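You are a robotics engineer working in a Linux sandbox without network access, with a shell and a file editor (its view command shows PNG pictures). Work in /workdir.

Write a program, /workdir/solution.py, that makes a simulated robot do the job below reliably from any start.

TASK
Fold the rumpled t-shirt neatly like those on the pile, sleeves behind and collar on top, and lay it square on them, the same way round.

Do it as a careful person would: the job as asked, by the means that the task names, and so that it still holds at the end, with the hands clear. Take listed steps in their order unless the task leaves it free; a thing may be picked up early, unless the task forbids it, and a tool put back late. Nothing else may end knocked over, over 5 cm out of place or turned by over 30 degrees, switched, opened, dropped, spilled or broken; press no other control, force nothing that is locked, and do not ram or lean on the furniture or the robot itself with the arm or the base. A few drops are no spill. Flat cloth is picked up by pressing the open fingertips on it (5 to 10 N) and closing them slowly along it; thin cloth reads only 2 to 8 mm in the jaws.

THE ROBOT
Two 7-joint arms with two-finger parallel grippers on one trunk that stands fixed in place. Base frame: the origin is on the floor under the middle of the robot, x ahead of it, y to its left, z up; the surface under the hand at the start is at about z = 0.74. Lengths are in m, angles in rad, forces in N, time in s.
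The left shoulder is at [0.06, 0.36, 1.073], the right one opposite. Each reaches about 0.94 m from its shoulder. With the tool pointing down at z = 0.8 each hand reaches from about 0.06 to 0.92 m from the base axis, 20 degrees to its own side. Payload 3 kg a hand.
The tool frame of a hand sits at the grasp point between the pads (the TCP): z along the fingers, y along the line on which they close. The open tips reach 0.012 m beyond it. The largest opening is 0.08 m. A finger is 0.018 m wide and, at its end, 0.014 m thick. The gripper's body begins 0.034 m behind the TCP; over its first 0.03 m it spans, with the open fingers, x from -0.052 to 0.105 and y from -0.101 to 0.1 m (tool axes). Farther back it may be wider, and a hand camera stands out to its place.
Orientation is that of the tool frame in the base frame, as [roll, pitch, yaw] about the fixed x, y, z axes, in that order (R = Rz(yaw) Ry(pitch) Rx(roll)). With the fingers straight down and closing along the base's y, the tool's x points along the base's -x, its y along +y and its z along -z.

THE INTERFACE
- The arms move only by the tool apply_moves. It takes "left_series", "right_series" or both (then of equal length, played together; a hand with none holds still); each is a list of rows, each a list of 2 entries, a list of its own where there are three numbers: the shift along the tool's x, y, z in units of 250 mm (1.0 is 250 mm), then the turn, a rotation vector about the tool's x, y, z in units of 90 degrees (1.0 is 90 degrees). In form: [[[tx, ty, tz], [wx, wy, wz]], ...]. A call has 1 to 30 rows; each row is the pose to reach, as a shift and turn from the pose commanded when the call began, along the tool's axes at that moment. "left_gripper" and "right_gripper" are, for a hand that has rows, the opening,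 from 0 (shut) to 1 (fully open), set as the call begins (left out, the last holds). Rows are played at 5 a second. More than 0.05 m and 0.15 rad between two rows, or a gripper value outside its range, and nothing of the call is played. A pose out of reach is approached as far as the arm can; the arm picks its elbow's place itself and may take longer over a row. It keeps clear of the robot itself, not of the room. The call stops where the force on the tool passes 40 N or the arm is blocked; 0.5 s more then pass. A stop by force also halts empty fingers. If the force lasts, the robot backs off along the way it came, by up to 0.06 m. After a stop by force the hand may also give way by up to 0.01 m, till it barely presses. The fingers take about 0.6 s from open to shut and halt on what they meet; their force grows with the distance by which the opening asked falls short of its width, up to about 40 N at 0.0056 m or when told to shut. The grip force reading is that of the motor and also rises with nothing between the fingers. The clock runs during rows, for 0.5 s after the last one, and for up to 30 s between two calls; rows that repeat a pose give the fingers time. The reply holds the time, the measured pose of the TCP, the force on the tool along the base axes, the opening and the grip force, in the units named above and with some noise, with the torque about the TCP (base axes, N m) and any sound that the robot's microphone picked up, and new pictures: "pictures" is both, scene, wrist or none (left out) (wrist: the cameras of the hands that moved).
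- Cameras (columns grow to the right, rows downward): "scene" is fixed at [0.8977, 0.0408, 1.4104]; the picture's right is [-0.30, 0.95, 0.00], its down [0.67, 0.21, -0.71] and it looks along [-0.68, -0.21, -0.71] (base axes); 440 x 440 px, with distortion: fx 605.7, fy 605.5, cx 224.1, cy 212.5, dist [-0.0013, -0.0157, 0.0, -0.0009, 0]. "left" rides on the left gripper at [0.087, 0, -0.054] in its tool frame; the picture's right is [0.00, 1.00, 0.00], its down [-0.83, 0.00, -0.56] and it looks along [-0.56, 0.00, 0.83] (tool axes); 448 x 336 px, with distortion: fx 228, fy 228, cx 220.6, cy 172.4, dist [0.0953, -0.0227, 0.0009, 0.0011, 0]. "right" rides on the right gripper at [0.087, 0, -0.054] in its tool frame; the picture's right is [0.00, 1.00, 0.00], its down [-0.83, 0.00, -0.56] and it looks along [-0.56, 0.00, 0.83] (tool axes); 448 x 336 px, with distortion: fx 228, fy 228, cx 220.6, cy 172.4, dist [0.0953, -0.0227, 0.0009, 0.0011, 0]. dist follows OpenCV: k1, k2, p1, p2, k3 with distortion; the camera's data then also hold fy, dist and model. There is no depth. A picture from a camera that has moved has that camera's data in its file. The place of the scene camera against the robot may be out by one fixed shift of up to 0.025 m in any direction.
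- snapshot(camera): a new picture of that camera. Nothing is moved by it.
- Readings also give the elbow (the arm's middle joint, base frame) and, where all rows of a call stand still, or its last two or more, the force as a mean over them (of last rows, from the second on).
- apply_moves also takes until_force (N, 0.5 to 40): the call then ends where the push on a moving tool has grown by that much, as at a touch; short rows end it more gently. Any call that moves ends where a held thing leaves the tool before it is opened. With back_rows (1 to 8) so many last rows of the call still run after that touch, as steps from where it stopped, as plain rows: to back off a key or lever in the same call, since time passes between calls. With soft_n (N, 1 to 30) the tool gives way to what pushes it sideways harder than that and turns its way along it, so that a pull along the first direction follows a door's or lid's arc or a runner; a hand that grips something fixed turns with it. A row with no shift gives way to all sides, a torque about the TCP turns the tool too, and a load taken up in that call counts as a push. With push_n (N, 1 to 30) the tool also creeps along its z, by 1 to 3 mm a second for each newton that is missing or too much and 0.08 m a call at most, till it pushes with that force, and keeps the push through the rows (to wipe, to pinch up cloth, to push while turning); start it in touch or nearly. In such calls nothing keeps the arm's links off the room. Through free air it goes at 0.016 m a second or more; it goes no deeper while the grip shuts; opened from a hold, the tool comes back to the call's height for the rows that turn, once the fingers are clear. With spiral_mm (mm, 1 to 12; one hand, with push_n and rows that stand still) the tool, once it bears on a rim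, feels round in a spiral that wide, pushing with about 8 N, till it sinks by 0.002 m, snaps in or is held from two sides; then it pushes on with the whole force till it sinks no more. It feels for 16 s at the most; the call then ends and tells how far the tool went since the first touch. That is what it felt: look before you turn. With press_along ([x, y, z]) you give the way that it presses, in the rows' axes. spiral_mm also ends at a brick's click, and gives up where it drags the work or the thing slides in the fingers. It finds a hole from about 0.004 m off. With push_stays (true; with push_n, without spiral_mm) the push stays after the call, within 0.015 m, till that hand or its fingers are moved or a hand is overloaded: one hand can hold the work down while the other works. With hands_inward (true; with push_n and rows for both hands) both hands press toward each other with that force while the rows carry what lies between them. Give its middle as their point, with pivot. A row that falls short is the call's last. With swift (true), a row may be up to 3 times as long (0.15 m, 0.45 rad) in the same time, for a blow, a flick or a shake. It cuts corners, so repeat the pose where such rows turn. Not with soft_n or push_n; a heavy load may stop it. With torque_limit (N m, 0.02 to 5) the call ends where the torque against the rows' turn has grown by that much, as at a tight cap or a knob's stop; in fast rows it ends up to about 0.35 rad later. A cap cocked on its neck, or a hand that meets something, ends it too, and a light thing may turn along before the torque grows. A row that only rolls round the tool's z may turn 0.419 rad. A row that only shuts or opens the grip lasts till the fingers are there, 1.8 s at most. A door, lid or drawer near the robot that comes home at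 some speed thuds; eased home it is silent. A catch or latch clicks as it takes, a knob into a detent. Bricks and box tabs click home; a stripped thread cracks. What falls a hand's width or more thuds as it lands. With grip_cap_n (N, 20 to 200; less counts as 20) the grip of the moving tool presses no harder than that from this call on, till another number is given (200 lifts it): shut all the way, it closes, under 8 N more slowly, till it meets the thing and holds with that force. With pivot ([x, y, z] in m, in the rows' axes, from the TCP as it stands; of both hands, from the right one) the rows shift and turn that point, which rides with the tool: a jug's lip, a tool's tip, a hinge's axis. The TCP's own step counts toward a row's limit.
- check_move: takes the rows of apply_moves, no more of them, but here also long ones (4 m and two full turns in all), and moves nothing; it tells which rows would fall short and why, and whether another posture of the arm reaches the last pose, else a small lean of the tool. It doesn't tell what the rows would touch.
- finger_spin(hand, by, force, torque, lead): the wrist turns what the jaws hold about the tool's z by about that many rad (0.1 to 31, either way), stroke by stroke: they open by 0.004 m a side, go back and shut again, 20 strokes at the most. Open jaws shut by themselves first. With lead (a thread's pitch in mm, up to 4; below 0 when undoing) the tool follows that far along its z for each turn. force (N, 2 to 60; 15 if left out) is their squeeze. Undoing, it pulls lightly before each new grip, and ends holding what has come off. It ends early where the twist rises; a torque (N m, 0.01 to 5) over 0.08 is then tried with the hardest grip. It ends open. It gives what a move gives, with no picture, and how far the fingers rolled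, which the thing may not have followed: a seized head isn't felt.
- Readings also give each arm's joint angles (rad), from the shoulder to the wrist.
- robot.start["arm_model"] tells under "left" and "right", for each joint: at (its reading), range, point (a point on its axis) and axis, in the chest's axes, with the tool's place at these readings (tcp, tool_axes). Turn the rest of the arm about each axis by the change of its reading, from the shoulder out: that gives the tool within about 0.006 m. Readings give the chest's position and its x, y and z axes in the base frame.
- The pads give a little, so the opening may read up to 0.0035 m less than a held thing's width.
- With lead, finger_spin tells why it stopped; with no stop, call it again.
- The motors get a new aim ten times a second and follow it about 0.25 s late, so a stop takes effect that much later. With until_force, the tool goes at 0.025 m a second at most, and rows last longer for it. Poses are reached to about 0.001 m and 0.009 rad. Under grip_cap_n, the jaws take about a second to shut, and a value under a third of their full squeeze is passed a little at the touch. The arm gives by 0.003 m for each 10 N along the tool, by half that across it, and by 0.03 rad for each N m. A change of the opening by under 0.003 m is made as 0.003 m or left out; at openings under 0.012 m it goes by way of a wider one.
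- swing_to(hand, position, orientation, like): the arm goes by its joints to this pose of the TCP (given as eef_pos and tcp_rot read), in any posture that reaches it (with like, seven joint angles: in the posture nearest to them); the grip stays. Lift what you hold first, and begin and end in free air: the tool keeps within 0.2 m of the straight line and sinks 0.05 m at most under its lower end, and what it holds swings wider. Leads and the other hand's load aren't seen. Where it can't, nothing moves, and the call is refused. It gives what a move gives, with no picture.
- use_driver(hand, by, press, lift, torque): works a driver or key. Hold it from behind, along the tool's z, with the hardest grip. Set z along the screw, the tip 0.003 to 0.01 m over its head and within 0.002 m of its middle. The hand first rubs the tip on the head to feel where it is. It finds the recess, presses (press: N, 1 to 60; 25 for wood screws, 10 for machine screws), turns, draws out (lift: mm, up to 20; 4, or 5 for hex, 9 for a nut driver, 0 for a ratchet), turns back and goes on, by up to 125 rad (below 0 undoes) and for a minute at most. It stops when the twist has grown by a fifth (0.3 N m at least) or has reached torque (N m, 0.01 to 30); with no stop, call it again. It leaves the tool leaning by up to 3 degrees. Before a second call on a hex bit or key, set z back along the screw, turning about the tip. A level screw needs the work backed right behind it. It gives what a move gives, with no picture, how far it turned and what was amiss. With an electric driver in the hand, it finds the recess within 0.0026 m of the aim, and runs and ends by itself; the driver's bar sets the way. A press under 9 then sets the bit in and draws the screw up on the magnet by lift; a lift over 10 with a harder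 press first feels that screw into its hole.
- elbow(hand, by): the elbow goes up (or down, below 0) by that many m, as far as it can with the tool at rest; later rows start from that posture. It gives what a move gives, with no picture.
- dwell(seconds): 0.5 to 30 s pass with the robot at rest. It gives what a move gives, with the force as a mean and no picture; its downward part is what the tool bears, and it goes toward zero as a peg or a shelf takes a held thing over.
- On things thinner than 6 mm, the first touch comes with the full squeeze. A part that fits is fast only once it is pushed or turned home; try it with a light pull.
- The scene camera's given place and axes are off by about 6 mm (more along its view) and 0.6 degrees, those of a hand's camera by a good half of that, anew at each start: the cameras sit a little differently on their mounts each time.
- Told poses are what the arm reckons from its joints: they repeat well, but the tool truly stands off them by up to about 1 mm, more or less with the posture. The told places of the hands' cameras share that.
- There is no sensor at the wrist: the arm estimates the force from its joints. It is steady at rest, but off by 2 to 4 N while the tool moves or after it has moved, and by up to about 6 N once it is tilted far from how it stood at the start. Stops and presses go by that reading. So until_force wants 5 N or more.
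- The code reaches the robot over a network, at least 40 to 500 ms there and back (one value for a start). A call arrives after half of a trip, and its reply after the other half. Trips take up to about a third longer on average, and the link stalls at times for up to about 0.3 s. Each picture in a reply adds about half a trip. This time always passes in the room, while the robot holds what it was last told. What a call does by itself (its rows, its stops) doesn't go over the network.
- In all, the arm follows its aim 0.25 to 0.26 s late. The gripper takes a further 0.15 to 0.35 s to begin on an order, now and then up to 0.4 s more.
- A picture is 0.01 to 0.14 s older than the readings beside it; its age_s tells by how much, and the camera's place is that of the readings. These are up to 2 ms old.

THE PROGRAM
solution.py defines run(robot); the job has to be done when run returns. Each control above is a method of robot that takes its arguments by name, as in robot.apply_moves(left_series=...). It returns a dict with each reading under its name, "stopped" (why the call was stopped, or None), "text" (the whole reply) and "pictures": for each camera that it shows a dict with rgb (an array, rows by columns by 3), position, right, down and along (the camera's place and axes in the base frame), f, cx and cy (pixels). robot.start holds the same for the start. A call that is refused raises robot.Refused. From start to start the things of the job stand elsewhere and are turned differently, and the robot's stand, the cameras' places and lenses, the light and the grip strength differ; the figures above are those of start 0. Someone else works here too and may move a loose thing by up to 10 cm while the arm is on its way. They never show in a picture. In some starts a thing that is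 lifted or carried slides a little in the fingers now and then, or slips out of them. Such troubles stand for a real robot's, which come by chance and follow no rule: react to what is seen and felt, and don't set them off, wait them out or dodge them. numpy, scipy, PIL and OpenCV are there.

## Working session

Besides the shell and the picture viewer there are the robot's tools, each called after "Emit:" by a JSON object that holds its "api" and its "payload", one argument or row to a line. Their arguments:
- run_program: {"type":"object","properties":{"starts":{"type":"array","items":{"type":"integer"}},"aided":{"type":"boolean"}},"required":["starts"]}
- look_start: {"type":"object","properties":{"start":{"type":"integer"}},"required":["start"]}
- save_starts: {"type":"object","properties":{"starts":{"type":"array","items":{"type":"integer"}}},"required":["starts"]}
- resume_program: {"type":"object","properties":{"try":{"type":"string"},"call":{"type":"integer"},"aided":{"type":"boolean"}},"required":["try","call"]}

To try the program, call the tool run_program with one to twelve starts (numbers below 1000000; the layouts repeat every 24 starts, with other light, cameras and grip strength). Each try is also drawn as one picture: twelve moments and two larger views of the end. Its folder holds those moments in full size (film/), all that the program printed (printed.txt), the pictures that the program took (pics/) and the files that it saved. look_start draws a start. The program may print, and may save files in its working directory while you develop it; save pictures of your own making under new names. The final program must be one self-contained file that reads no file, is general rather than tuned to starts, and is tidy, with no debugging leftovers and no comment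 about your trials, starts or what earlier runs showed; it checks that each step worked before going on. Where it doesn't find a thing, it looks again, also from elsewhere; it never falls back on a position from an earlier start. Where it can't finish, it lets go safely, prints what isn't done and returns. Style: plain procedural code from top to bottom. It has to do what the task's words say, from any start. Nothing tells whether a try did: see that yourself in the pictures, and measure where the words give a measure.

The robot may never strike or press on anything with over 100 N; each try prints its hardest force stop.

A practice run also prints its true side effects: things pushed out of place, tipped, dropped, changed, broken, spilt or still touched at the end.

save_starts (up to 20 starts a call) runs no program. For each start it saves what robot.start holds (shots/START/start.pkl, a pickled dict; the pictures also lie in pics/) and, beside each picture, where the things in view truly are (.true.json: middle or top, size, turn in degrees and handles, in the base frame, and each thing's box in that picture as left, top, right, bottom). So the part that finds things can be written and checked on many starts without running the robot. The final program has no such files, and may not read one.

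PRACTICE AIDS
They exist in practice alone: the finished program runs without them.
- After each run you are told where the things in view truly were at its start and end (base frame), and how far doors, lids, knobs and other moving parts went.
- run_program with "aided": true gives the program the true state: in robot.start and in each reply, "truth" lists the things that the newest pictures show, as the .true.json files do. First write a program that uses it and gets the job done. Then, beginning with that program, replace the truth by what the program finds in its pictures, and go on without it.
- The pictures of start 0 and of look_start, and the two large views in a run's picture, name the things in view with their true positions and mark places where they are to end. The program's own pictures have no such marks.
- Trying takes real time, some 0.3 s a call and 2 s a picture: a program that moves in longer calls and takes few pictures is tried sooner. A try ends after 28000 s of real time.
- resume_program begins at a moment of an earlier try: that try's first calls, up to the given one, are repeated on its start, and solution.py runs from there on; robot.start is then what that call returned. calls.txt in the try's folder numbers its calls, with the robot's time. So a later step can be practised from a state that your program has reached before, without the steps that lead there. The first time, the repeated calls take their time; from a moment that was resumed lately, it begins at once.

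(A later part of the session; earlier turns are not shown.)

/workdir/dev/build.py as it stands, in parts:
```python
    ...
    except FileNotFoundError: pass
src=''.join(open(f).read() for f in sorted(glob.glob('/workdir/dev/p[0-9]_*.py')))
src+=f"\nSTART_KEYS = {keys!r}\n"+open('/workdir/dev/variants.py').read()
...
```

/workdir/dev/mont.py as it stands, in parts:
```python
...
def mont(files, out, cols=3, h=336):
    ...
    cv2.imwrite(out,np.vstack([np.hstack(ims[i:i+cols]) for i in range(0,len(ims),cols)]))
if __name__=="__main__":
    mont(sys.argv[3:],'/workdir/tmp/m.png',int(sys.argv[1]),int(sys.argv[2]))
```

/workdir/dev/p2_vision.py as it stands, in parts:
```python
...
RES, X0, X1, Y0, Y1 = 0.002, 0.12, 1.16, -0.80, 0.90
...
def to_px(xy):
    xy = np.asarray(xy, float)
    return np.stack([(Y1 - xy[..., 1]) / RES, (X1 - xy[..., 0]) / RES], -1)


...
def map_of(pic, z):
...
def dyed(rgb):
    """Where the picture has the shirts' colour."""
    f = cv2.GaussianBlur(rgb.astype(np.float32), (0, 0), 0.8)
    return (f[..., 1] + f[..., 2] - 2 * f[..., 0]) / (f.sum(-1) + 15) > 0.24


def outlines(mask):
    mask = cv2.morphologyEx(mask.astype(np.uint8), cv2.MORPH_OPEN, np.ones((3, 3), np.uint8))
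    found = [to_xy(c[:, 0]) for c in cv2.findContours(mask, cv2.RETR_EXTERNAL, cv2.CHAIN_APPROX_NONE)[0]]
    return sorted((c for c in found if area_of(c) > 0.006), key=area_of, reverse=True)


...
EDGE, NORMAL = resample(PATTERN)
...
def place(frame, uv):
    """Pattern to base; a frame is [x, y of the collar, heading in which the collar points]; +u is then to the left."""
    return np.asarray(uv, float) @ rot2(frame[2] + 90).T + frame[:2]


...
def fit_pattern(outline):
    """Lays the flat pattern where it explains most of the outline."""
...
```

Emit:
{"api": "run_program", "payload": {
  "starts": [0,1,2,3,7,13,14,18,20,23,6,8],
  "aided": true
}}

```text
start 0: the program crashed; ended at 186 s after 75 calls; force stops 0; side effects: party tee is still touched; picture: runs/008_start0/film.png
truly, at the start (base frame, m): teal t-shirt middle [0.524, -0.056, 0.77], its own corners (two of the hem, then the upper outer ends) [[0.49, -0.042, 0.741], [0.503, 0.015, 0.742], [0.482, -0.021, 0.763], [0.558, -0.059, 0.741]], the middle of its top edge [0.561, 0.005, 0.742], 20% lying open; folded teal t-shirt middle [0.487, -0.442, 0.792], turned -90.0 degrees; folded teal t-shirt middle [0.5, -0.443, 0.771], turned -89.0 degrees; folded teal t-shirt middle [0.491, -0.44, 0.75], turned -91.0 degrees
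truly, at the end (base frame, m): teal t-shirt middle [0.6, 0.018, 0.745], its own corners (two of the hem, then the upper outer ends) [[0.39, -0.169, 0.746], [0.363, 0.14, 0.752], [0.659, 0.192, 0.741], [0.7, -0.116, 0.741]], the middle of its top edge [0.783, 0.044, 0.742], 88% lying open
Traceback (most recent call last):
  File "solution.py", line 601, in run
    lay_by_shoulders(outline, fit, printed > 0.02)
    ~~~~~~~~~~~~~~~~^^^^^^^^^^^^^^^^^^^^^^^^^^^^^^
  File "solution.py", line 520, in lay_by_shoulders
    pinch_pair(spots, opening=V["open"])
    ~~~~~~~~~~^^^^^^^^^^^^^^^^^^^^^^^^^^
  File "solution.py", line 499, in pinch_pair
    pinch({"left": left, "right": grasp_pose("right", *spots[1], turn=turn, avoid=left)}, opening, clear)
    ~~~~~^^^^^^^^^^^^^^^^^^^^^^^^^^^^^^^^^^^^^^^^^^^^^^^^^^^^^^^^^^^^^^^^^^^^^^^^^^^^^^^^^^^^^^^^^^^^^^^^
  File "solution.py", line 415, in pinch
    raise Trouble("the fingers caught no cloth")
<run_path>.Trouble: the fingers caught no cloth

start 1: the program crashed; ended at 231 s after 86 calls; force stops 0; side effects: none; picture: runs/008_start1/film.png
truly, at the start (base frame, m): teal t-shirt middle [0.63, 0.047, 0.77], its own corners (two of the hem, then the upper outer ends) [[0.593, 0.047, 0.741], [0.585, 0.105, 0.742], [0.578, 0.064, 0.763], [0.662, 0.057, 0.741]], the middle of its top edge [0.642, 0.118, 0.743], 21% lying open; folded teal t-shirt middle [0.587, -0.442, 0.792], turned -90.0 degrees; folded teal t-shirt middle [0.6, -0.443, 0.771], turned -89.0 degrees; folded teal t-shirt middle [0.591, -0.44, 0.75], turned -91.0 degrees
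truly, at the end (base frame, m): teal t-shirt middle [0.705, 0.011, 0.753], its own corners (two of the hem, then the upper outer ends) [[0.585, 0.157, 0.753], [0.776, 0.052, 0.742], [0.761, -0.195, 0.741], [0.731, 0.017, 0.741]], the middle of its top edge [0.667, -0.109, 0.777], 39% lying open; folded teal t-shirt middle [0.583, -0.448, 0.792], turned -90.0 degrees; folded teal t-shirt middle [0.599, -0.444, 0.771], turned -89.0 degrees; folded teal t-shirt middle [0.591, -0.44, 0.75], turned -91.0 degrees
Traceback (most recent call last):
  File "solution.py", line 601, in run
    lay_by_shoulders(outline, fit, printed > 0.02)
    ~~~~~~~~~~~~~~~~^^^^^^^^^^^^^^^^^^^^^^^^^^^^^^
  File "solution.py", line 520, in lay_by_shoulders
    pinch_pair(spots, opening=V["open"])
    ~~~~~~~~~~^^^^^^^^^^^^^^^^^^^^^^^^^^
  File "solution.py", line 499, in pinch_pair
    pinch({"left": left, "right": grasp_pose("right", *spots[1], turn=turn, avoid=left)}, opening, clear)
    ~~~~~^^^^^^^^^^^^^^^^^^^^^^^^^^^^^^^^^^^^^^^^^^^^^^^^^^^^^^^^^^^^^^^^^^^^^^^^^^^^^^^^^^^^^^^^^^^^^^^^
  File "solution.py", line 409, in pinch
    move(route, grip={hand: opening / 0.08 for hand in poses})
    ~~~~^^^^^^^^^^^^^^^^^^^^^^^^^^^^^^^^^^^^^^^^^^^^^^^^^^^^^^
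  File "solution.py", line 139, in move
    raise Trouble(S["now"]["stopped"] or "an arm fell short")
<run_path>.Trouble: an arm fell short

start 2: the program crashed; ended at 182 s after 55 calls; force stops 0; side effects: none; picture: runs/008_start2/film.png
truly, at the start (base frame, m): teal t-shirt middle [0.656, 0.012, 0.77], its own corners (two of the hem, then the upper outer ends) [[0.62, 0.009, 0.741], [0.604, 0.065, 0.742], [0.603, 0.023, 0.763], [0.687, 0.027, 0.741]], the middle of its top edge [0.66, 0.084, 0.743], 21% lying open; folded teal t-shirt middle [0.587, -0.442, 0.792], turned -90.0 degrees; folded teal t-shirt middle [0.6, -0.443, 0.771], turned -89.0 degrees; folded teal t-shirt middle [0.591, -0.44, 0.75], turned -91.0 degrees
truly, at the end (base frame, m): teal t-shirt middle [0.665, -0.2, 0.754], its own corners (two of the hem, then the upper outer ends) [[0.406, -0.245, 0.744], [0.644, -0.327, 0.742], [0.821, -0.086, 0.748], [0.718, -0.319, 0.747]], the middle of its top edge [0.733, -0.073, 0.742], 38% lying open; folded teal t-shirt middle [0.587, -0.442, 0.792], turned -90.0 degrees; folded teal t-shirt middle [0.6, -0.443, 0.771], turned -89.0 degrees; folded teal t-shirt middle [0.591, -0.44, 0.75], turned -91.0 degrees
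Traceback (most recent call last):
  File "solution.py", line 603, in run
    open_by_apex(outline)
    ~~~~~~~~~~~~^^^^^^^^^
  File "solution.py", line 507, in open_by_apex
    pinch_pair(sorted([end, apex], key=lambda spot: -spot[0][1]))
    ~~~~~~~~~~^^^^^^^^^^^^^^^^^^^^^^^^^^^^^^^^^^^^^^^^^^^^^^^^^^^
  File "solution.py", line 499, in pinch_pair
    pinch({"left": left, "right": grasp_pose("right", *spots[1], turn=turn, avoid=left)}, opening, clear)
    ~~~~~^^^^^^^^^^^^^^^^^^^^^^^^^^^^^^^^^^^^^^^^^^^^^^^^^^^^^^^^^^^^^^^^^^^^^^^^^^^^^^^^^^^^^^^^^^^^^^^^
  File "solution.py", line 409, in pinch
    move(route, grip={hand: opening / 0.08 for hand in poses})
    ~~~~^^^^^^^^^^^^^^^^^^^^^^^^^^^^^^^^^^^^^^^^^^^^^^^^^^^^^^
  File "solution.py", line 139, in move
    raise Trouble(S["now"]["stopped"] or "an arm fell short")
<run_path>.Trouble: an arm fell short

start 3: the program ran to its end; ended at 208 s after 75 calls; force stops 0; side effects: none; picture: runs/008_start3/film.png
truly, at the start (base frame, m): teal t-shirt middle [0.593, 0.082, 0.77], its own corners (two of the hem, then the upper outer ends) [[0.561, 0.1, 0.741], [0.581, 0.155, 0.742], [0.556, 0.122, 0.763], [0.626, 0.075, 0.741]], the middle of its top edge [0.638, 0.138, 0.743], 21% lying open; folded teal t-shirt middle [0.487, -0.342, 0.792], turned -90.0 degrees; folded teal t-shirt middle [0.5, -0.343, 0.771], turned -89.0 degrees; folded teal t-shirt middle [0.491, -0.34, 0.75], turned -91.0 degrees
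truly, at the end (base frame, m): teal t-shirt middle [0.62, 0.001, 0.744], its own corners (two of the hem, then the upper outer ends) [[0.389, -0.153, 0.753], [0.403, 0.145, 0.752], [0.735, 0.242, 0.742], [0.71, -0.204, 0.741]], the middle of its top edge [0.811, -0.002, 0.742], 93% lying open

start 7: the program crashed; ended at 204 s after 81 calls; force stops 0; side effects: party tee is still touched; picture: runs/008_start7/film.png
truly, at the start (base frame, m): teal t-shirt middle [0.565, -0.056, 0.77], its own corners (two of the hem, then the upper outer ends) [[0.529, -0.053, 0.741], [0.525, 0.006, 0.742], [0.515, -0.035, 0.763], [0.598, -0.049, 0.741]], the middle of its top edge [0.584, 0.013, 0.743], 21% lying open; folded teal t-shirt middle [0.487, -0.442, 0.792], turned -90.0 degrees; folded teal t-shirt middle [0.5, -0.443, 0.771], turned -89.0 degrees; folded teal t-shirt middle [0.491, -0.44, 0.75], turned -91.0 degrees
truly, at the end (base frame, m): teal t-shirt middle [0.618, 0.003, 0.748], its own corners (two of the hem, then the upper outer ends) [[0.386, 0.077, 0.745], [0.432, -0.17, 0.742], [0.635, -0.118, 0.748], [0.686, 0.216, 0.753]], the middle of its top edge [0.775, 0.024, 0.741], 78% lying open
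Traceback (most recent call last):
  File "solution.py", line 601, in run
    lay_by_shoulders(outline, fit, printed > 0.02)
    ~~~~~~~~~~~~~~~~^^^^^^^^^^^^^^^^^^^^^^^^^^^^^^
  File "solution.py", line 520, in lay_by_shoulders
    pinch_pair(spots, opening=V["open"])
    ~~~~~~~~~~^^^^^^^^^^^^^^^^^^^^^^^^^^
  File "solution.py", line 499, in pinch_pair
    pinch({"left": left, "right": grasp_pose("right", *spots[1], turn=turn, avoid=left)}, opening, clear)
    ~~~~~^^^^^^^^^^^^^^^^^^^^^^^^^^^^^^^^^^^^^^^^^^^^^^^^^^^^^^^^^^^^^^^^^^^^^^^^^^^^^^^^^^^^^^^^^^^^^^^^
  File "solution.py", line 415, in pinch
    raise Trouble("the fingers caught no cloth")
<run_path>.Trouble: the fingers caught no cloth

start 13: the program crashed; ended at 161 s after 60 calls; force stops 0; side effects: party tee is still touched; picture: runs/008_start13/film.png
truly, at the start (base frame, m): teal t-shirt middle [0.665, 0.102, 0.77], its own corners (two of the hem, then the upper outer ends) [[0.629, 0.102, 0.741], [0.619, 0.16, 0.742], [0.613, 0.119, 0.763], [0.698, 0.113, 0.741]], the middle of its top edge [0.676, 0.173, 0.743], 21% lying open; folded teal t-shirt middle [0.587, -0.342, 0.792], turned -90.0 degrees; folded teal t-shirt middle [0.6, -0.343, 0.771], turned -89.0 degrees; folded teal t-shirt middle [0.591, -0.34, 0.75], turned -91.0 degrees
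truly, at the end (base frame, m): teal t-shirt middle [0.624, 0.02, 0.749], its own corners (two of the hem, then the upper outer ends) [[0.398, -0.144, 0.746], [0.45, 0.161, 0.742], [0.734, 0.168, 0.741], [0.752, -0.182, 0.749]], the middle of its top edge [0.71, 0.059, 0.742], 66% lying open; folded teal t-shirt middle [0.591, -0.34, 0.75], turned -91.0 degrees
Traceback (most recent call last):
  File "solution.py", line 601, in run
    lay_by_shoulders(outline, fit, printed > 0.02)
    ~~~~~~~~~~~~~~~~^^^^^^^^^^^^^^^^^^^^^^^^^^^^^^
  File "solution.py", line 520, in lay_by_shoulders
    pinch_pair(spots, opening=V["open"])
    ~~~~~~~~~~^^^^^^^^^^^^^^^^^^^^^^^^^^
  File "solution.py", line 499, in pinch_pair
    pinch({"left": left, "right": grasp_pose("right", *spots[1], turn=turn, avoid=left)}, opening, clear)
    ~~~~~^^^^^^^^^^^^^^^^^^^^^^^^^^^^^^^^^^^^^^^^^^^^^^^^^^^^^^^^^^^^^^^^^^^^^^^^^^^^^^^^^^^^^^^^^^^^^^^^
  File "solution.py", line 415, in pinch
    raise Trouble("the fingers caught no cloth")
<run_path>.Trouble: the fingers caught no cloth

start 14: the program ran to its end; ended at 186 s after 76 calls; force stops 0; side effects: none; picture: runs/008_start14/film.png
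truly, at the start (base frame, m): teal t-shirt middle [0.565, 0.065, 0.77], its own corners (two of the hem, then the upper outer ends) [[0.529, 0.072, 0.741], [0.531, 0.131, 0.742], [0.517, 0.092, 0.763], [0.599, 0.069, 0.741]], the middle of its top edge [0.59, 0.132, 0.743], 21% lying open; folded teal t-shirt middle [0.537, -0.392, 0.792], turned -90.0 degrees; folded teal t-shirt middle [0.55, -0.393, 0.771], turned -89.0 degrees; folded teal t-shirt middle [0.541, -0.39, 0.75], turned -91.0 degrees
truly, at the end (base frame, m): teal t-shirt middle [0.627, -0.02, 0.745], its own corners (two of the hem, then the upper outer ends) [[0.389, -0.172, 0.747], [0.428, 0.137, 0.753], [0.768, 0.196, 0.741], [0.692, -0.225, 0.749]], the middle of its top edge [0.797, -0.033, 0.742], 85% lying open; folded teal t-shirt middle [0.537, -0.392, 0.792], turned -90.0 degrees; folded teal t-shirt middle [0.55, -0.393, 0.771], turned -89.0 degrees; folded teal t-shirt middle [0.541, -0.39, 0.75], turned -91.0 degrees

start 18: the program ran to its end; ended at 265 s after 105 calls; force stops 0; side effects: none; picture: runs/008_start18/film.png
truly, at the start (base frame, m): teal t-shirt middle [0.735, 0.032, 0.77], its own corners (two of the hem, then the upper outer ends) [[0.708, 0.056, 0.741], [0.739, 0.106, 0.742], [0.707, 0.079, 0.763], [0.767, 0.019, 0.741]], the middle of its top edge [0.791, 0.077, 0.743], 21% lying open; folded teal t-shirt middle [0.637, -0.392, 0.792], turned -90.0 degrees; folded teal t-shirt middle [0.65, -0.393, 0.771], turned -89.0 degrees; folded teal t-shirt middle [0.641, -0.39, 0.75], turned -91.0 degrees
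truly, at the end (base frame, m): teal t-shirt middle [0.681, 0.008, 0.746], its own corners (two of the hem, then the upper outer ends) [[0.465, -0.162, 0.748], [0.461, 0.145, 0.742], [0.783, 0.233, 0.749], [0.83, -0.195, 0.758]], the middle of its top edge [0.759, 0.037, 0.742], 80% lying open; folded teal t-shirt middle [0.637, -0.392, 0.792], turned -90.0 degrees; folded teal t-shirt middle [0.65, -0.393, 0.771], turned -89.0 degrees; folded teal t-shirt middle [0.641, -0.39, 0.75], turned -91.0 degrees

start 20: the program ran to its end; ended at 176 s after 76 calls; force stops 0; side effects: none; picture: runs/008_start20/film.png
truly, at the start (base frame, m): teal t-shirt middle [0.575, 0.059, 0.77], its own corners (two of the hem, then the upper outer ends) [[0.539, 0.055, 0.741], [0.523, 0.112, 0.742], [0.521, 0.071, 0.763], [0.606, 0.073, 0.741]], the middle of its top edge [0.579, 0.131, 0.743], 21% lying open; folded teal t-shirt middle [0.537, -0.392, 0.792], turned -90.0 degrees; folded teal t-shirt middle [0.55, -0.393, 0.771], turned -89.0 degrees; folded teal t-shirt middle [0.541, -0.39, 0.75], turned -91.0 degrees
truly, at the end (base frame, m): teal t-shirt middle [0.614, 0.026, 0.745], its own corners (two of the hem, then the upper outer ends) [[0.395, -0.145, 0.744], [0.389, 0.145, 0.761], [0.677, 0.172, 0.742], [0.717, -0.17, 0.741]], the middle of its top edge [0.809, 0.041, 0.742], 89% lying open

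start 23: the program crashed; ended at 115 s after 48 calls; force stops 0; side effects: party tee is still touched; picture: runs/008_start23/film.png
truly, at the start (base frame, m): teal t-shirt middle [0.596, -0.004, 0.77], its own corners (two of the hem, then the upper outer ends) [[0.564, 0.014, 0.741], [0.584, 0.069, 0.742], [0.558, 0.036, 0.763], [0.629, -0.01, 0.741]], the middle of its top edge [0.64, 0.052, 0.743], 21% lying open; folded teal t-shirt middle [0.587, -0.442, 0.792], turned -90.0 degrees; folded teal t-shirt middle [0.6, -0.443, 0.771], turned -89.0 degrees; folded teal t-shirt middle [0.591, -0.44, 0.75], turned -91.0 degrees
truly, at the end (base frame, m): teal t-shirt middle [0.486, 0.004, 0.746], its own corners (two of the hem, then the upper outer ends) [[0.417, -0.27, 0.752], [0.559, -0.041, 0.741], [0.412, 0.233, 0.742], [0.681, -0.076, 0.749]], the middle of its top edge [0.576, 0.139, 0.742], 61% lying open
Traceback (most recent call last):
  File "solution.py", line 601, in run
    lay_by_shoulders(outline, fit, printed > 0.02)
    ~~~~~~~~~~~~~~~~^^^^^^^^^^^^^^^^^^^^^^^^^^^^^^
  File "solution.py", line 520, in lay_by_shoulders
    pinch_pair(spots, opening=V["open"])
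    ~~~~~~~~~~^^^^^^^^^^^^^^^^^^^^^^^^^^
  File "solution.py", line 499, in pinch_pair
    pinch({"left": left, "right": grasp_pose("right", *spots[1], turn=turn, avoid=left)}, opening, clear)
    ~~~~~^^^^^^^^^^^^^^^^^^^^^^^^^^^^^^^^^^^^^^^^^^^^^^^^^^^^^^^^^^^^^^^^^^^^^^^^^^^^^^^^^^^^^^^^^^^^^^^^
  File "solution.py", line 415, in pinch
    raise Trouble("the fingers caught no cloth")
<run_path>.Trouble: the fingers caught no cloth

start 6: the program ran to its end; ended at 248 s after 87 calls; force stops 0; side effects: none; picture: runs/008_start6/film.png
truly, at the start (base frame, m): teal t-shirt middle [0.577, 0.275, 0.77], its own corners (two of the hem, then the upper outer ends) [[0.548, 0.298, 0.741], [0.577, 0.349, 0.742], [0.546, 0.32, 0.763], [0.609, 0.264, 0.741]], the middle of its top edge [0.63, 0.324, 0.743], 21% lying open; folded teal t-shirt middle [0.537, -0.192, 0.792], turned -90.0 degrees; folded teal t-shirt middle [0.55, -0.193, 0.771], turned -89.0 degrees; folded teal t-shirt middle [0.541, -0.19, 0.75], turned -91.0 degrees
truly, at the end (base frame, m): teal t-shirt middle [0.607, 0.205, 0.749], its own corners (two of the hem, then the upper outer ends) [[0.402, 0.044, 0.755], [0.415, 0.353, 0.748], [0.728, 0.364, 0.741], [0.769, 0.032, 0.75]], the middle of its top edge [0.684, 0.222, 0.742], 70% lying open

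start 8: the program crashed; ended at 89 s after 39 calls; force stops 0; side effects: party tee is still touched; picture: runs/008_start8/film.png
truly, at the start (base frame, m): teal t-shirt middle [0.534, 0.105, 0.77], its own corners (two of the hem, then the upper outer ends) [[0.499, 0.116, 0.741], [0.507, 0.174, 0.742], [0.489, 0.136, 0.763], [0.568, 0.105, 0.741]], the middle of its top edge [0.566, 0.169, 0.742], 21% lying open; folded teal t-shirt middle [0.437, -0.292, 0.792], turned -90.0 degrees; folded teal t-shirt middle [0.45, -0.293, 0.771], turned -89.0 degrees; folded teal t-shirt middle [0.441, -0.29, 0.75], turned -91.0 degrees
truly, at the end (base frame, m): teal t-shirt middle [0.483, 0.181, 0.746], its own corners (two of the hem, then the upper outer ends) [[0.408, -0.087, 0.751], [0.577, 0.105, 0.742], [0.451, 0.389, 0.744], [0.669, 0.104, 0.75]], the middle of its top edge [0.561, 0.317, 0.751], 57% lying open
Traceback (most recent call last):
  File "solution.py", line 601, in run
    lay_by_shoulders(outline, fit, printed > 0.02)
    ~~~~~~~~~~~~~~~~^^^^^^^^^^^^^^^^^^^^^^^^^^^^^^
  File "solution.py", line 520, in lay_by_shoulders
    pinch_pair(spots, opening=V["open"])
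    ~~~~~~~~~~^^^^^^^^^^^^^^^^^^^^^^^^^^
  File "solution.py", line 499, in pinch_pair
    pinch({"left": left, "right": grasp_pose("right", *spots[1], turn=turn, avoid=left)}, opening, clear)
    ~~~~~^^^^^^^^^^^^^^^^^^^^^^^^^^^^^^^^^^^^^^^^^^^^^^^^^^^^^^^^^^^^^^^^^^^^^^^^^^^^^^^^^^^^^^^^^^^^^^^^
  File "solution.py", line 415, in pinch
    raise Trouble("the fingers caught no cloth")
<run_path>.Trouble: the fingers caught no cloth
```

```bash
cd /workdir; cat > dev/show.py <<'EOF'
import sys, glob, re
exec(''.join(open(f'/workdir/dev/{f}').read() for f in ('p1_motion.py','p2_vision.py')))
import pickle
sys.path.insert(0,'/workdir/dev'); from mont import mont
def tile(f, size=(0.56,0.64), px=200, z=None, marks=False):
    d=pickle.load(open(f,'rb')); pic=d['pic']; st=d['S']; name=f.split('/')[-1][:-4]
    if re.search('pinch|over|hang|down|raw',name): 
        im=cv2.resize(pic['rgb'],(int(px*size[1]/size[0]),px),interpolation=cv2.INTER_AREA)
    else:
        onpile=re.search('end|pile',name)
        top=map_of(pic, z or (0.81 if onpile else 0.744))
        c=st['pile']['middle'] if onpile and 'pile' in st else place(st['bench'],[0,0.22]) if 'bench' in st else np.array([0.55,-0.3])
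        u=to_px(c).astype(int)+200; top=np.pad(top,((200,200),(200,200),(0,0))); a,b=int(size[0]/RES/2),int(size[1]/RES/2)
        im=cv2.resize(top[u[1]-a:u[1]+a,u[0]-b:u[0]+b],(int(px*size[1]/size[0]),px),interpolation=cv2.INTER_AREA if px<2*a else cv2.INTER_CUBIC)
    im=np.clip(im*(200/max(np.percentile(im,80),60)),0,255).astype(np.uint8)[:,:,::-1].copy()
    cv2.putText(im,f.split('start')[-1].split('/')[0]+' '+name,(2,12),0,0.42,(0,0,255),1)
    return im
if __name__=='__main__':
    run,pat,cols,px=sys.argv[1],sys.argv[2],int(sys.argv[3]),int(sys.argv[4])
    size=tuple(map(float,sys.argv[6].split(','))) if len(sys.argv)>6 else (0.56,0.64)
    dirs=[glob.glob(f'/workdir/runs/{run}_start{s}')[0] for s in sys.argv[5].split(',')] if len(sys.argv)>5 and sys.argv[5] else sorted(glob.glob(f'/workdir/runs/{run}_*'),key=lambda d:int(re.findall(r'\d+',d.split('start')[-1])[0]))
    ims=[]
    for d in dirs:
        fs=[f for f in sorted(glob.glob(d+'/*.pkl')) if re.search(pat,f.split('/')[-1])]
        row=[tile(f,size,px) for f in fs]
        if cols>0:
            while len(row)%cols: row.append(np.zeros_like(row[0]))
        ims+=row
    mont(ims,'/workdir/tmp/m.png',abs(cols),px)
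EOF
python3 dev/show.py 008 laid 8 170 | head; for d in runs/008_*; do echo $d | cut -c10-; grep -E '^(variant|length|span|fit)' $d/log.txt | sed -E "s/np.float64//g; s/array//g; s/'(frame|outside|cover|score|spin|shots)'://g; s/([0-9]\.[0-9]{3})[0-9]+/\1/g; s/[(){}' ]+/ /g" | tr '\n' ';' | sed -E 's/\[[^]]*\]//g' | cut -c1-420; echo; done 2>/dev/null | head -40;  python3 - <<'EOF'
import cv2
im=cv2.imread('/workdir/tmp/m.png'); print(im.shape)
EOF
```

```text
start0
variant u : 0.14, close : 0, open : 0.035, inset : 0.01, 1, 1 ;length 0.348;length 0.459;span 0.486;fit  , 0.35 , 0.055 , 0.464 print 0.0;span 0.396;fit  , 0.359 , 0.02 , 0.726 print 0.0;span 0.272;fit  , 0.297 , 0.004 , 0.697 print 0.0;span 0.272;fit  , 0.358 , 0.008 , 0.806 print 0.0;

start1
variant u : 0.18, close : 0, open : 0.035, inset : 0.01, 1, 1 ;length 0.331;length 0.373;length 0.406;length 0.379;length 0.373;span 0.552;fit  , 0.212 , 0.039 , 0.301 print 0.0;span 0.308;fit  , 0.192 , 0.072 , 0.299 print 0.0;span 0.352;fit  , 0.243 , 0.014 , 0.317 print 0.0;

start13
variant u : 0.16, close : 0, open : 0.035, inset : 0.02, 1, 1 ;length 0.316;length 0.356;length 0.434;span 0.496;fit  , 0.295 , 0.111 , 0.447 print 0.0;span 0.403;fit  , 0.273 , 0.002 , 0.611 print 0.0;

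start14
variant u : 0.14, close : 0, open : 0.035, inset : 0.01, 1, 1 ;length 0.363;length 0.480;span 0.541;fit  , 0.555 , 0.01 , 0.627 print 0.0;span 0.291;fit  , 0.441 , 0.017 , 0.839 print 0.0;span 0.294;fit  , 0.364 , 0.016 , 0.817 print 0.0;span 0.289;fit  , 0.366 , 0.021 , 0.802 print 0.0;span 0.272;

start18
variant u : 0.18, close : 0, open : 0.035, inset : 0.01, 1, 1 ;length 0.348;length 0.377;length 0.399;length 0.365;length 0.421;span 0.460;fit  , 0.222 , 0.119 , 0.43 print 0.0;span 0.334;fit  , 0.337 , 0.014 , 0.709 print 0.0;span 0.352;fit  , 0.339 , 0.004 , 0.762 print 0.0;span 0.352;fit  , 0.398 , 0.006 , 0.758 print 0.0;span 0.368;

start2
variant u : 0.14, close : 90, open : 0.035, inset : 0.014, 1, 1 ;length 0.302;length 0.328;length 0.409;length 0.447;span 0.499;fit  , 0.217 , 0.081 , 0.271 print 0.000;

start20
variant u : 0.14, close : 90, open : 0.035, inset : 0.014, 1, 1 ;length 0.353;length 0.463;span 0.532;fit  , 0.475 , 0.008 , 0.595 print 0.0;span 0.292;fit  , 0.479 , 0.006 , 0.846 print 0.0;span 0.297;fit  , 0.463 , 0.004 , 0.841 print 0.0;span 0.293;fit  , 0.412 , 0.006 , 0.849 print 0.0;span 0.272;

start23
variant u : 0.18, close : 90, open : 0.035, inset : 0.014, 1, 1 ;length 0.342;length 0.375;length 0.446;span 0.499;fit  , 0.491 , 0.019 , 0.541 print 0.0;

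start3
variant u : 0.18, close : 90, open : 0.035, inset : 0.014, 1, 1 ;length 0.357;length 0.458;span 0.503;fit  , 0.488 , 0.022 , 0.566 print 0.0;span 0.377;fit  , 0.441 , 0.011 , 0.83 print 0.0;span 0.389;fit  , 0.468 , 0.012 , 0.845 print 0.0;span 0.375;fit  , 0.497 , 0.009 , 0.869 print 0.0;span 0.374;

start6
variant u : 0.14, close : 0, open : 0.025, inset : 0.006, 1, 1 ;length 0.341;length 0.402;length 0.454;span 0.494;fit  , 0.248 , 0.043 , 0.421 print 0.0;span 0.377;fit  , 0.398 , 0.012 , 0.79 print 0.0;span 0.272;fit  , 0.307 , 0.004 , 0.731 print 0.0;span 0.272;fit  , 0.332 , 0.006 , 0.693 print 0.0;span 0.293;

start7
variant u : 0.14, close : 0, open : 0.025, inset : 0.006, 1, 1 ;length 0.323;length 0.349;length 0.390;length 0.444;span 0.487;fit  , 0.264 , 0.018 , 0.316 print 0.0;span 0.432;fit  , 0.378 , 0.018 , 0.664 print 0.082;span 0.272;fit  , 0.265 , 0.011 , 0.728 print 0.088;

start8
variant u : 0.16, close : 0, open : 0.035, inset : 0.02, 1, 1 ;length 0.364;length 0.472;span 0.508;fit  , 0.423 , 0.033 , 0.538 print 0.0;

(2040, 1552, 3)
```

```bash
cd /workdir; python3 dev/show.py 008 laid -8 170
```

```text
(no output)
```

View /workdir/tmp/m.png

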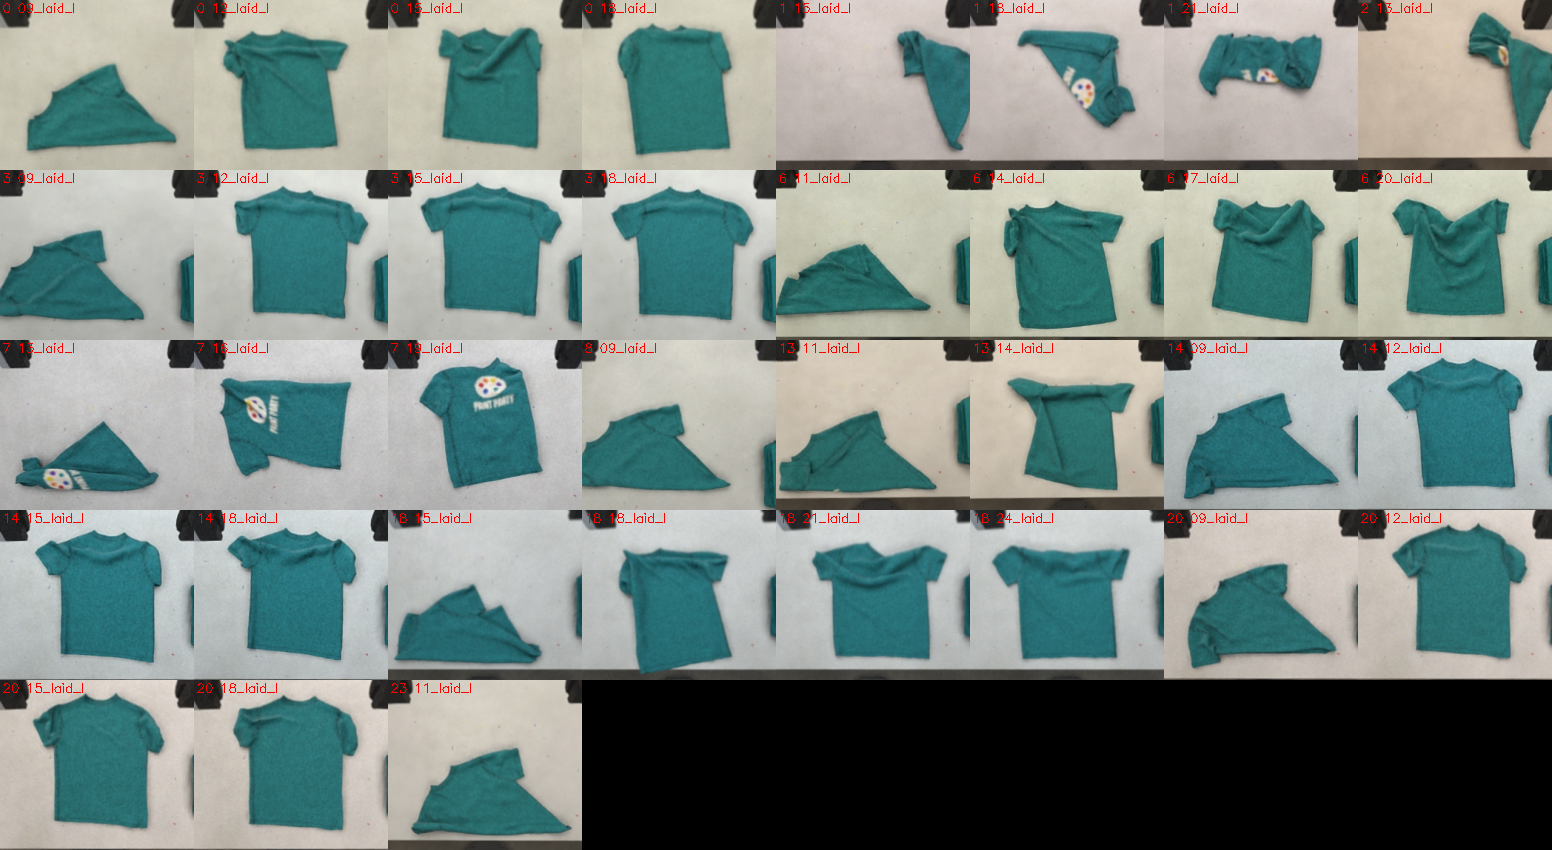

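```bash
cd /workdir; for s in 0 7 13 23 8; do echo $s; grep -E '^#' runs/008_start$s/log.txt | tail -5 | head -3 | cut -c1-200; done; grep -h SHORT runs/008_*/log.txt | cut -c1-520; grep -h '^pile' runs/008_start{0,1,6,18}/log.txt | sed -E "s/np.float64//g; s/array//g; s/([0-9]\.[0-9]{3})[0-9]+/\1/g"; grep -E '^#' runs/008_start20/log.txt | sed -n '18,42p' | cut -c1-190
cat > dev/t3.py <<'EOF'
exec(open('/workdir/dev/show.py').read().split("if __name__")[0])
ims=[]
for f in ['3/18','20/15','14/12']:
    s,n=f.split('/'); fn=glob.glob(f'/workdir/runs/008_start{s}/{n}_*.pkl')[0]
    d=pickle.load(open(fn,'rb')); top=map_of(d['pic'],0.744).copy()
    c=outlines(dyed(top))[0]; F=fit_pattern(c)
    u=to_px(c.mean(0)).astype(int)
    big=cv2.resize(top,None,fx=2,fy=2,interpolation=cv2.INTER_CUBIC)
    for p,o in zip((to_px(place(F['frame'],EDGE))*2+0.5).astype(int),F['off']): cv2.circle(big,tuple(p),1,(255,255,0) if o<0.008 else (255,0,0),-1)
    ims.append(big[2*u[1]-240:2*u[1]+280,2*u[0]-270:2*u[0]+270,::-1].copy())
A=np.hstack(ims)
B=np.hstack([cv2.resize(pickle.load(open(sorted(glob.glob(f'/workdir/runs/008_start{s}/*pinch*.pkl'))[k],'rb'))['pic']['rgb'][100:,60:-60,::-1],(270,194)) for s,k in [(8,-2),(8,-1),(23,-2),(23,-1),(20,-2),(20,-1)]])
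cv2.imwrite('/workdir/tmp/m.png',np.vstack([A,B]))
EOF
python3 dev/t3.py
```

```text
0
#71 touch_down<pinch t=178.2/1560 | l [0.713, 0.195, 0.755] [-107, 0, 0] F[-4.2, 0.9, 3.2] w=0.0352 g=0.1 touched
#72 touch_down<pinch t=179.8/1578 | r [0.766, -0.076, 0.755] [129, 0, 0] F[-0.1, 0.6, 2.5] w=0.0345 g=0.1 touched
#73 pinch<pinch_pair t=185.7/1632 | l [0.713, 0.194, 0.755] [-107, 0, 0] F[-3.9, 2.1, 5.6] w=0.0046 g=5.4 | r [0.766, -0.076, 0.755] [129, 0, 0] F[-0.7, 0.1, 5.9] w=0.0 g=31.2
7
#77 touch_down<pinch t=199.3/1787 | l [0.769, 0.138, 0.756] [-109, 0, 0] F[-1.0, 0.6, 1.4] w=0.0245 g=0.4 touched
#78 touch_down<pinch t=201.0/1797 | r [0.77, -0.114, 0.753] [127, 0, 0] F[1.0, 0.0, 0.6] w=0.0248 g=0.1 touched
#79 pinch<pinch_pair t=203.2/1808 | l [0.768, 0.138, 0.755] [-109, 0, 0] F[-2.1, 0.5, 5.5] w=0.0024 g=23.1 | r [0.77, -0.114, 0.752] [127, 0, 0] F[-1.3, -0.6, 6.4] w=0.0 g=18.1
13
#56 touch_down<pinch t=155.2/1531 | l [0.736, 0.221, 0.753] [-112, 0, 0] F[1.0, 0.4, 1.5] w=0.0356 g=0.1 touched
#57 touch_down<pinch t=157.0/1548 | r [0.724, -0.106, 0.756] [124, 0, 0] F[-1.2, -2.2, 1.6] w=0.0348 g=0.1 touched
#58 pinch<pinch_pair t=159.7/1574 | l [0.736, 0.221, 0.753] [-112, 0, 0] F[-1.6, 0.6, 7.1] w=0.0 g=28.6 | r [0.724, -0.105, 0.755] [124, 0, 0] F[-3.0, -1.9, 5.8] w=0.0042 g=41.4
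23
#44 touch_down<pinch t=111.1/1172 | l [0.382, 0.224, 0.755] [19, 0, 0] F[0.9, -0.3, 0.9] w=0.0348 g=0.5 touched
#45 touch_down<pinch t=112.8/1192 | r [0.652, -0.032, 0.755] [75, 0, 0] F[-1.7, -1.3, 1.9] w=0.0351 g=0.1 touched
#46 pinch<pinch_pair t=114.6/1215 | l [0.382, 0.224, 0.752] [19, 0, 0] F[-0.1, 1.1, 11.0] w=0.0 g=21.9 | r [0.652, -0.032, 0.755] [75, 0, 0] F[-1.3, -0.5, 6.3] w=0.0023 g=28.3
8
#35 touch_down<pinch t=86.0/749 | l [0.386, 0.412, 0.754] [-73, 0, 0] F[-1.0, 2.1, 1.1] w=0.0346 g=0.2 touched
#36 touch_down<pinch t=87.5/760 | r [0.634, 0.162, 0.755] [163, 0, 0] F[0.4, -0.4, 0.6] w=0.0352 g=0.1 touched
#37 pinch<pinch_pair t=88.9/773 | l [0.386, 0.412, 0.754] [-73, 0, 0] F[-1.0, 1.1, 3.6] w=0.0 g=26.1 | r [0.634, 0.163, 0.755] [163, 0, 0] F[-1.7, -0.2, 5.7] w=0.0032 g=33.7
#86 pinch<pinch_pair t=231.2/1978 | l [0.763, -0.099, 0.903] [-172, -11, -45] F[17.9, 18.6, 8.9] w=0.0347 g=0.2 | r [0.652, -0.207, 0.884] [43, 1, -1] F[-21.8, -18.0, -8.1] w=0.0347 g=0.1 SHORT None want {'left': [0.768, -0.124, 0.766, -191.446, -10.716, -52.926], 'right': [0.681, -0.179, 0.766, 44.554, 0.0, 0.0]} :: : [[1.0, 0.0, 0.0001], [0.0, 1.0, -0.0001], [-0.0001, 0.0001, 1.0]]
#55 pinch<pinch_pair t=181.5/1740 | l [0.824, -0.093, 0.86] [-15, -22, -74] F[-1.2, 1.1, -1.9] w=0.04 g=0.1 | r [0.618, -0.306, 0.851] [65, 0, 0] F[2.6, -2.8, 2.1] w=0.0403 g=0.1 SHORT None want {'left': [0.823, -0.091, 0.843, -15.77, -28.666, -83.676], 'right': [0.618, -0.306, 0.843, 65.156, 0.0, 0.0]} :: : [[1.0, 0.0, 0.0001], [0.0, 1.0, -0.0001], [-0.0001, 0.0001, 1.0]]
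pile {'middle': ([ 0.484, -0.444]), 'angle': (1.169), 'width': 0.181, 'length': 0.217, 'top': (0.793)} near 0.269 bench [0.812 0.    0.   ]
pile {'middle': ([ 0.583, -0.44      ]), 'angle': (0.0), 'width': 0.179, 'length': 0.215, 'top': (0.800)} near 0.367 bench [0.84 0.   0.  ]
pile {'middle': ([ 0.535, -0.191]), 'angle': (0.0), 'width': 0.179, 'length': 0.215, 'top': (0.801)} near 0.317 bench [0.812 0.173 0.   ]
pile {'middle': ([ 0.634, -0.392]), 'angle': (0.0), 'width': 0.179, 'length': 0.217, 'top': (0.799)} near 0.417 bench [0.89 0.   0.  ]
#18 pic 06_pinch_r
#19 let_go<untangle t=37.0/388 | l [0.558, 0.268, 0.898] [-70, 0, 0] F[0.3, 1.4, -0.3] w=0.04 g=0.1
#20 draw_out<untangle t=43.6/461 | r [0.558, -0.184, 0.829] [70, 1, -1] F[0.9, -0.9, 0.9] w=0.0029 g=38.2 | l [0.361, 0.438, 1.139] [-45, 0, 0] F[0.2, 0.6, 0.6] w=0.04 g=0.1
#21 draw_out<untangle t=44.6/473 | r [0.558, -0.212, 0.798] [70, 0, 0] F[-0.1, -0.4, 0.7] w=0.0029 g=37.7 | l [0.361, 0.438, 1.139] [-45, 0, 0] F[0.1, 0.6, 0.3] w=0.04 g=0.1
#22 look<untangle t=47.6/498 | l [0.484, 0.176, 1.216] [0, 0, 20] F[-0.9, 1.7, 0.7] w=0.0799 g=0.1
#23 pic 07_line_l
#24 pinch<untangle t=50.8/526 | l [0.523, 0.236, 0.77] [-71, 0, 0] F[-0.3, 1.7, 1.1] w=0.0449 g=0.0
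#25 touch_down<pinch t=52.4/541 | l [0.523, 0.236, 0.755] [-70, 1, 0] F[-0.7, 1.6, 1.2] w=0.0449 g=0.0 touched
#26 pinch<untangle t=54.6/564 | l [0.523, 0.236, 0.755] [-70, 1, 0] F[0.4, 0.7, 4.1] w=0.0027 g=38.4
#27 pic 08_pinch_l
#28 lay<untangle t=58.6/602 | l [0.802, 0.274, 1.108] [-75, -1, -1] F[-0.4, 0.5, 0.2] w=0.0027 g=37.9 | r [0.798, -0.174, 1.11] [66, 1, -5] F[-0.1, -1.0, 0.7] w=0.0029 g=38.2
#29 lay<untangle t=61.8/626 | l [0.801, 0.32, 1.107] [-75, 0, 0] F[-1.2, -2.2, 0.2] w=0.0027 g=38.0 | r [0.799, -0.22, 1.111] [66, 0, -2] F[0.3, 2.6, 1.0] w=0.0029 g=37.7 touched
#30 lay<untangle t=65.0/652 | l [0.421, 0.314, 0.772] [-75, 0, 0] F[0.0, -1.8, 0.3] w=0.0027 g=38.1 | r [0.42, -0.22, 0.774] [66, 0, 0] F[-0.5, 2.4, -0.5] w=0.0029 g=38.1
#31 let_go<lay t=67.6/667 | l [0.421, 0.314, 0.872] [-75, 0, 0] F[0.2, 1.2, 0.4] w=0.0398 g=0.1 | r [0.42, -0.22, 0.872] [66, 0, 0] F[0.5, -0.9, -0.5] w=0.04 g=0.1
#32 look<look_free t=71.3/670 | l [0.518, -0.0, 1.219] [0, 0, 20] F[-0.8, 1.6, 0.5] w=0.0797 g=0.0 | r [0.361, -0.442, 1.141] [45, 0, 0] F[0.9, 0.8, 2.6] w=0.04 g=0.0
#33 pic 09_laid_l
#34 pinch<pinch_pair t=76.1/679 | l [0.442, 0.236, 0.766] [20, 0, 0] F[0.5, 0.9, 0.4] w=0.0351 g=0.1 | r [0.662, 0.04, 0.765] [75, 0, 0] F[0.2, -2.6, -0.4] w=0.035 g=0.1
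#35 touch_down<pinch t=77.6/689 | l [0.443, 0.236, 0.755] [20, 0, 0] F[-0.4, 0.9, 2.3] w=0.0351 g=0.3 touched
#36 touch_down<pinch t=79.1/701 | r [0.663, 0.04, 0.755] [75, 0, 0] F[0.2, -1.6, 2.5] w=0.035 g=0.1 touched
#37 pinch<pinch_pair t=81.5/724 | l [0.443, 0.235, 0.754] [20, 0, 0] F[-4.9, 2.5, 19.3] w=0.0027 g=37.3 | r [0.662, 0.041, 0.755] [75, 0, 0] F[-0.9, -3.7, 5.5] w=0.0034 g=38.4
#38 pic 10_pinch_l
#39 pic 11_pinch_r
#40 lay<lay_by_shoulders t=85.9/798 | l [0.284, 0.145, 1.21] [-29, 0, 0] F[-0.2, 2.2, -0.1] w=0.0027 g=38.1 | r [0.282, -0.146, 1.208] [27, 0, 0] F[0.9, 0.0, 0.0] w=0.0031 g=38.3
#41 lay<lay_by_shoulders t=89.8/872 | l [0.761, 0.148, 0.768] [-29, 0, 0] F[-0.6, 0.3, -0.6] w=0.0027 g=38.2 | r [0.761, -0.147, 0.768] [27, 0, 0] F[0.1, -0.8, 0.9] w=0.0031 g=38.4
#42 let_go<lay t=92.6/890 | l [0.762, 0.148, 0.869] [-29, 0, 0] F[-1.0, -0.6, -1.1] w=0.0396 g=0.1 | r [0.762, -0.148, 0.869] [27, 0, 0] F[0.6, -0.6, 0.4] w=0.04 g=0.0
```

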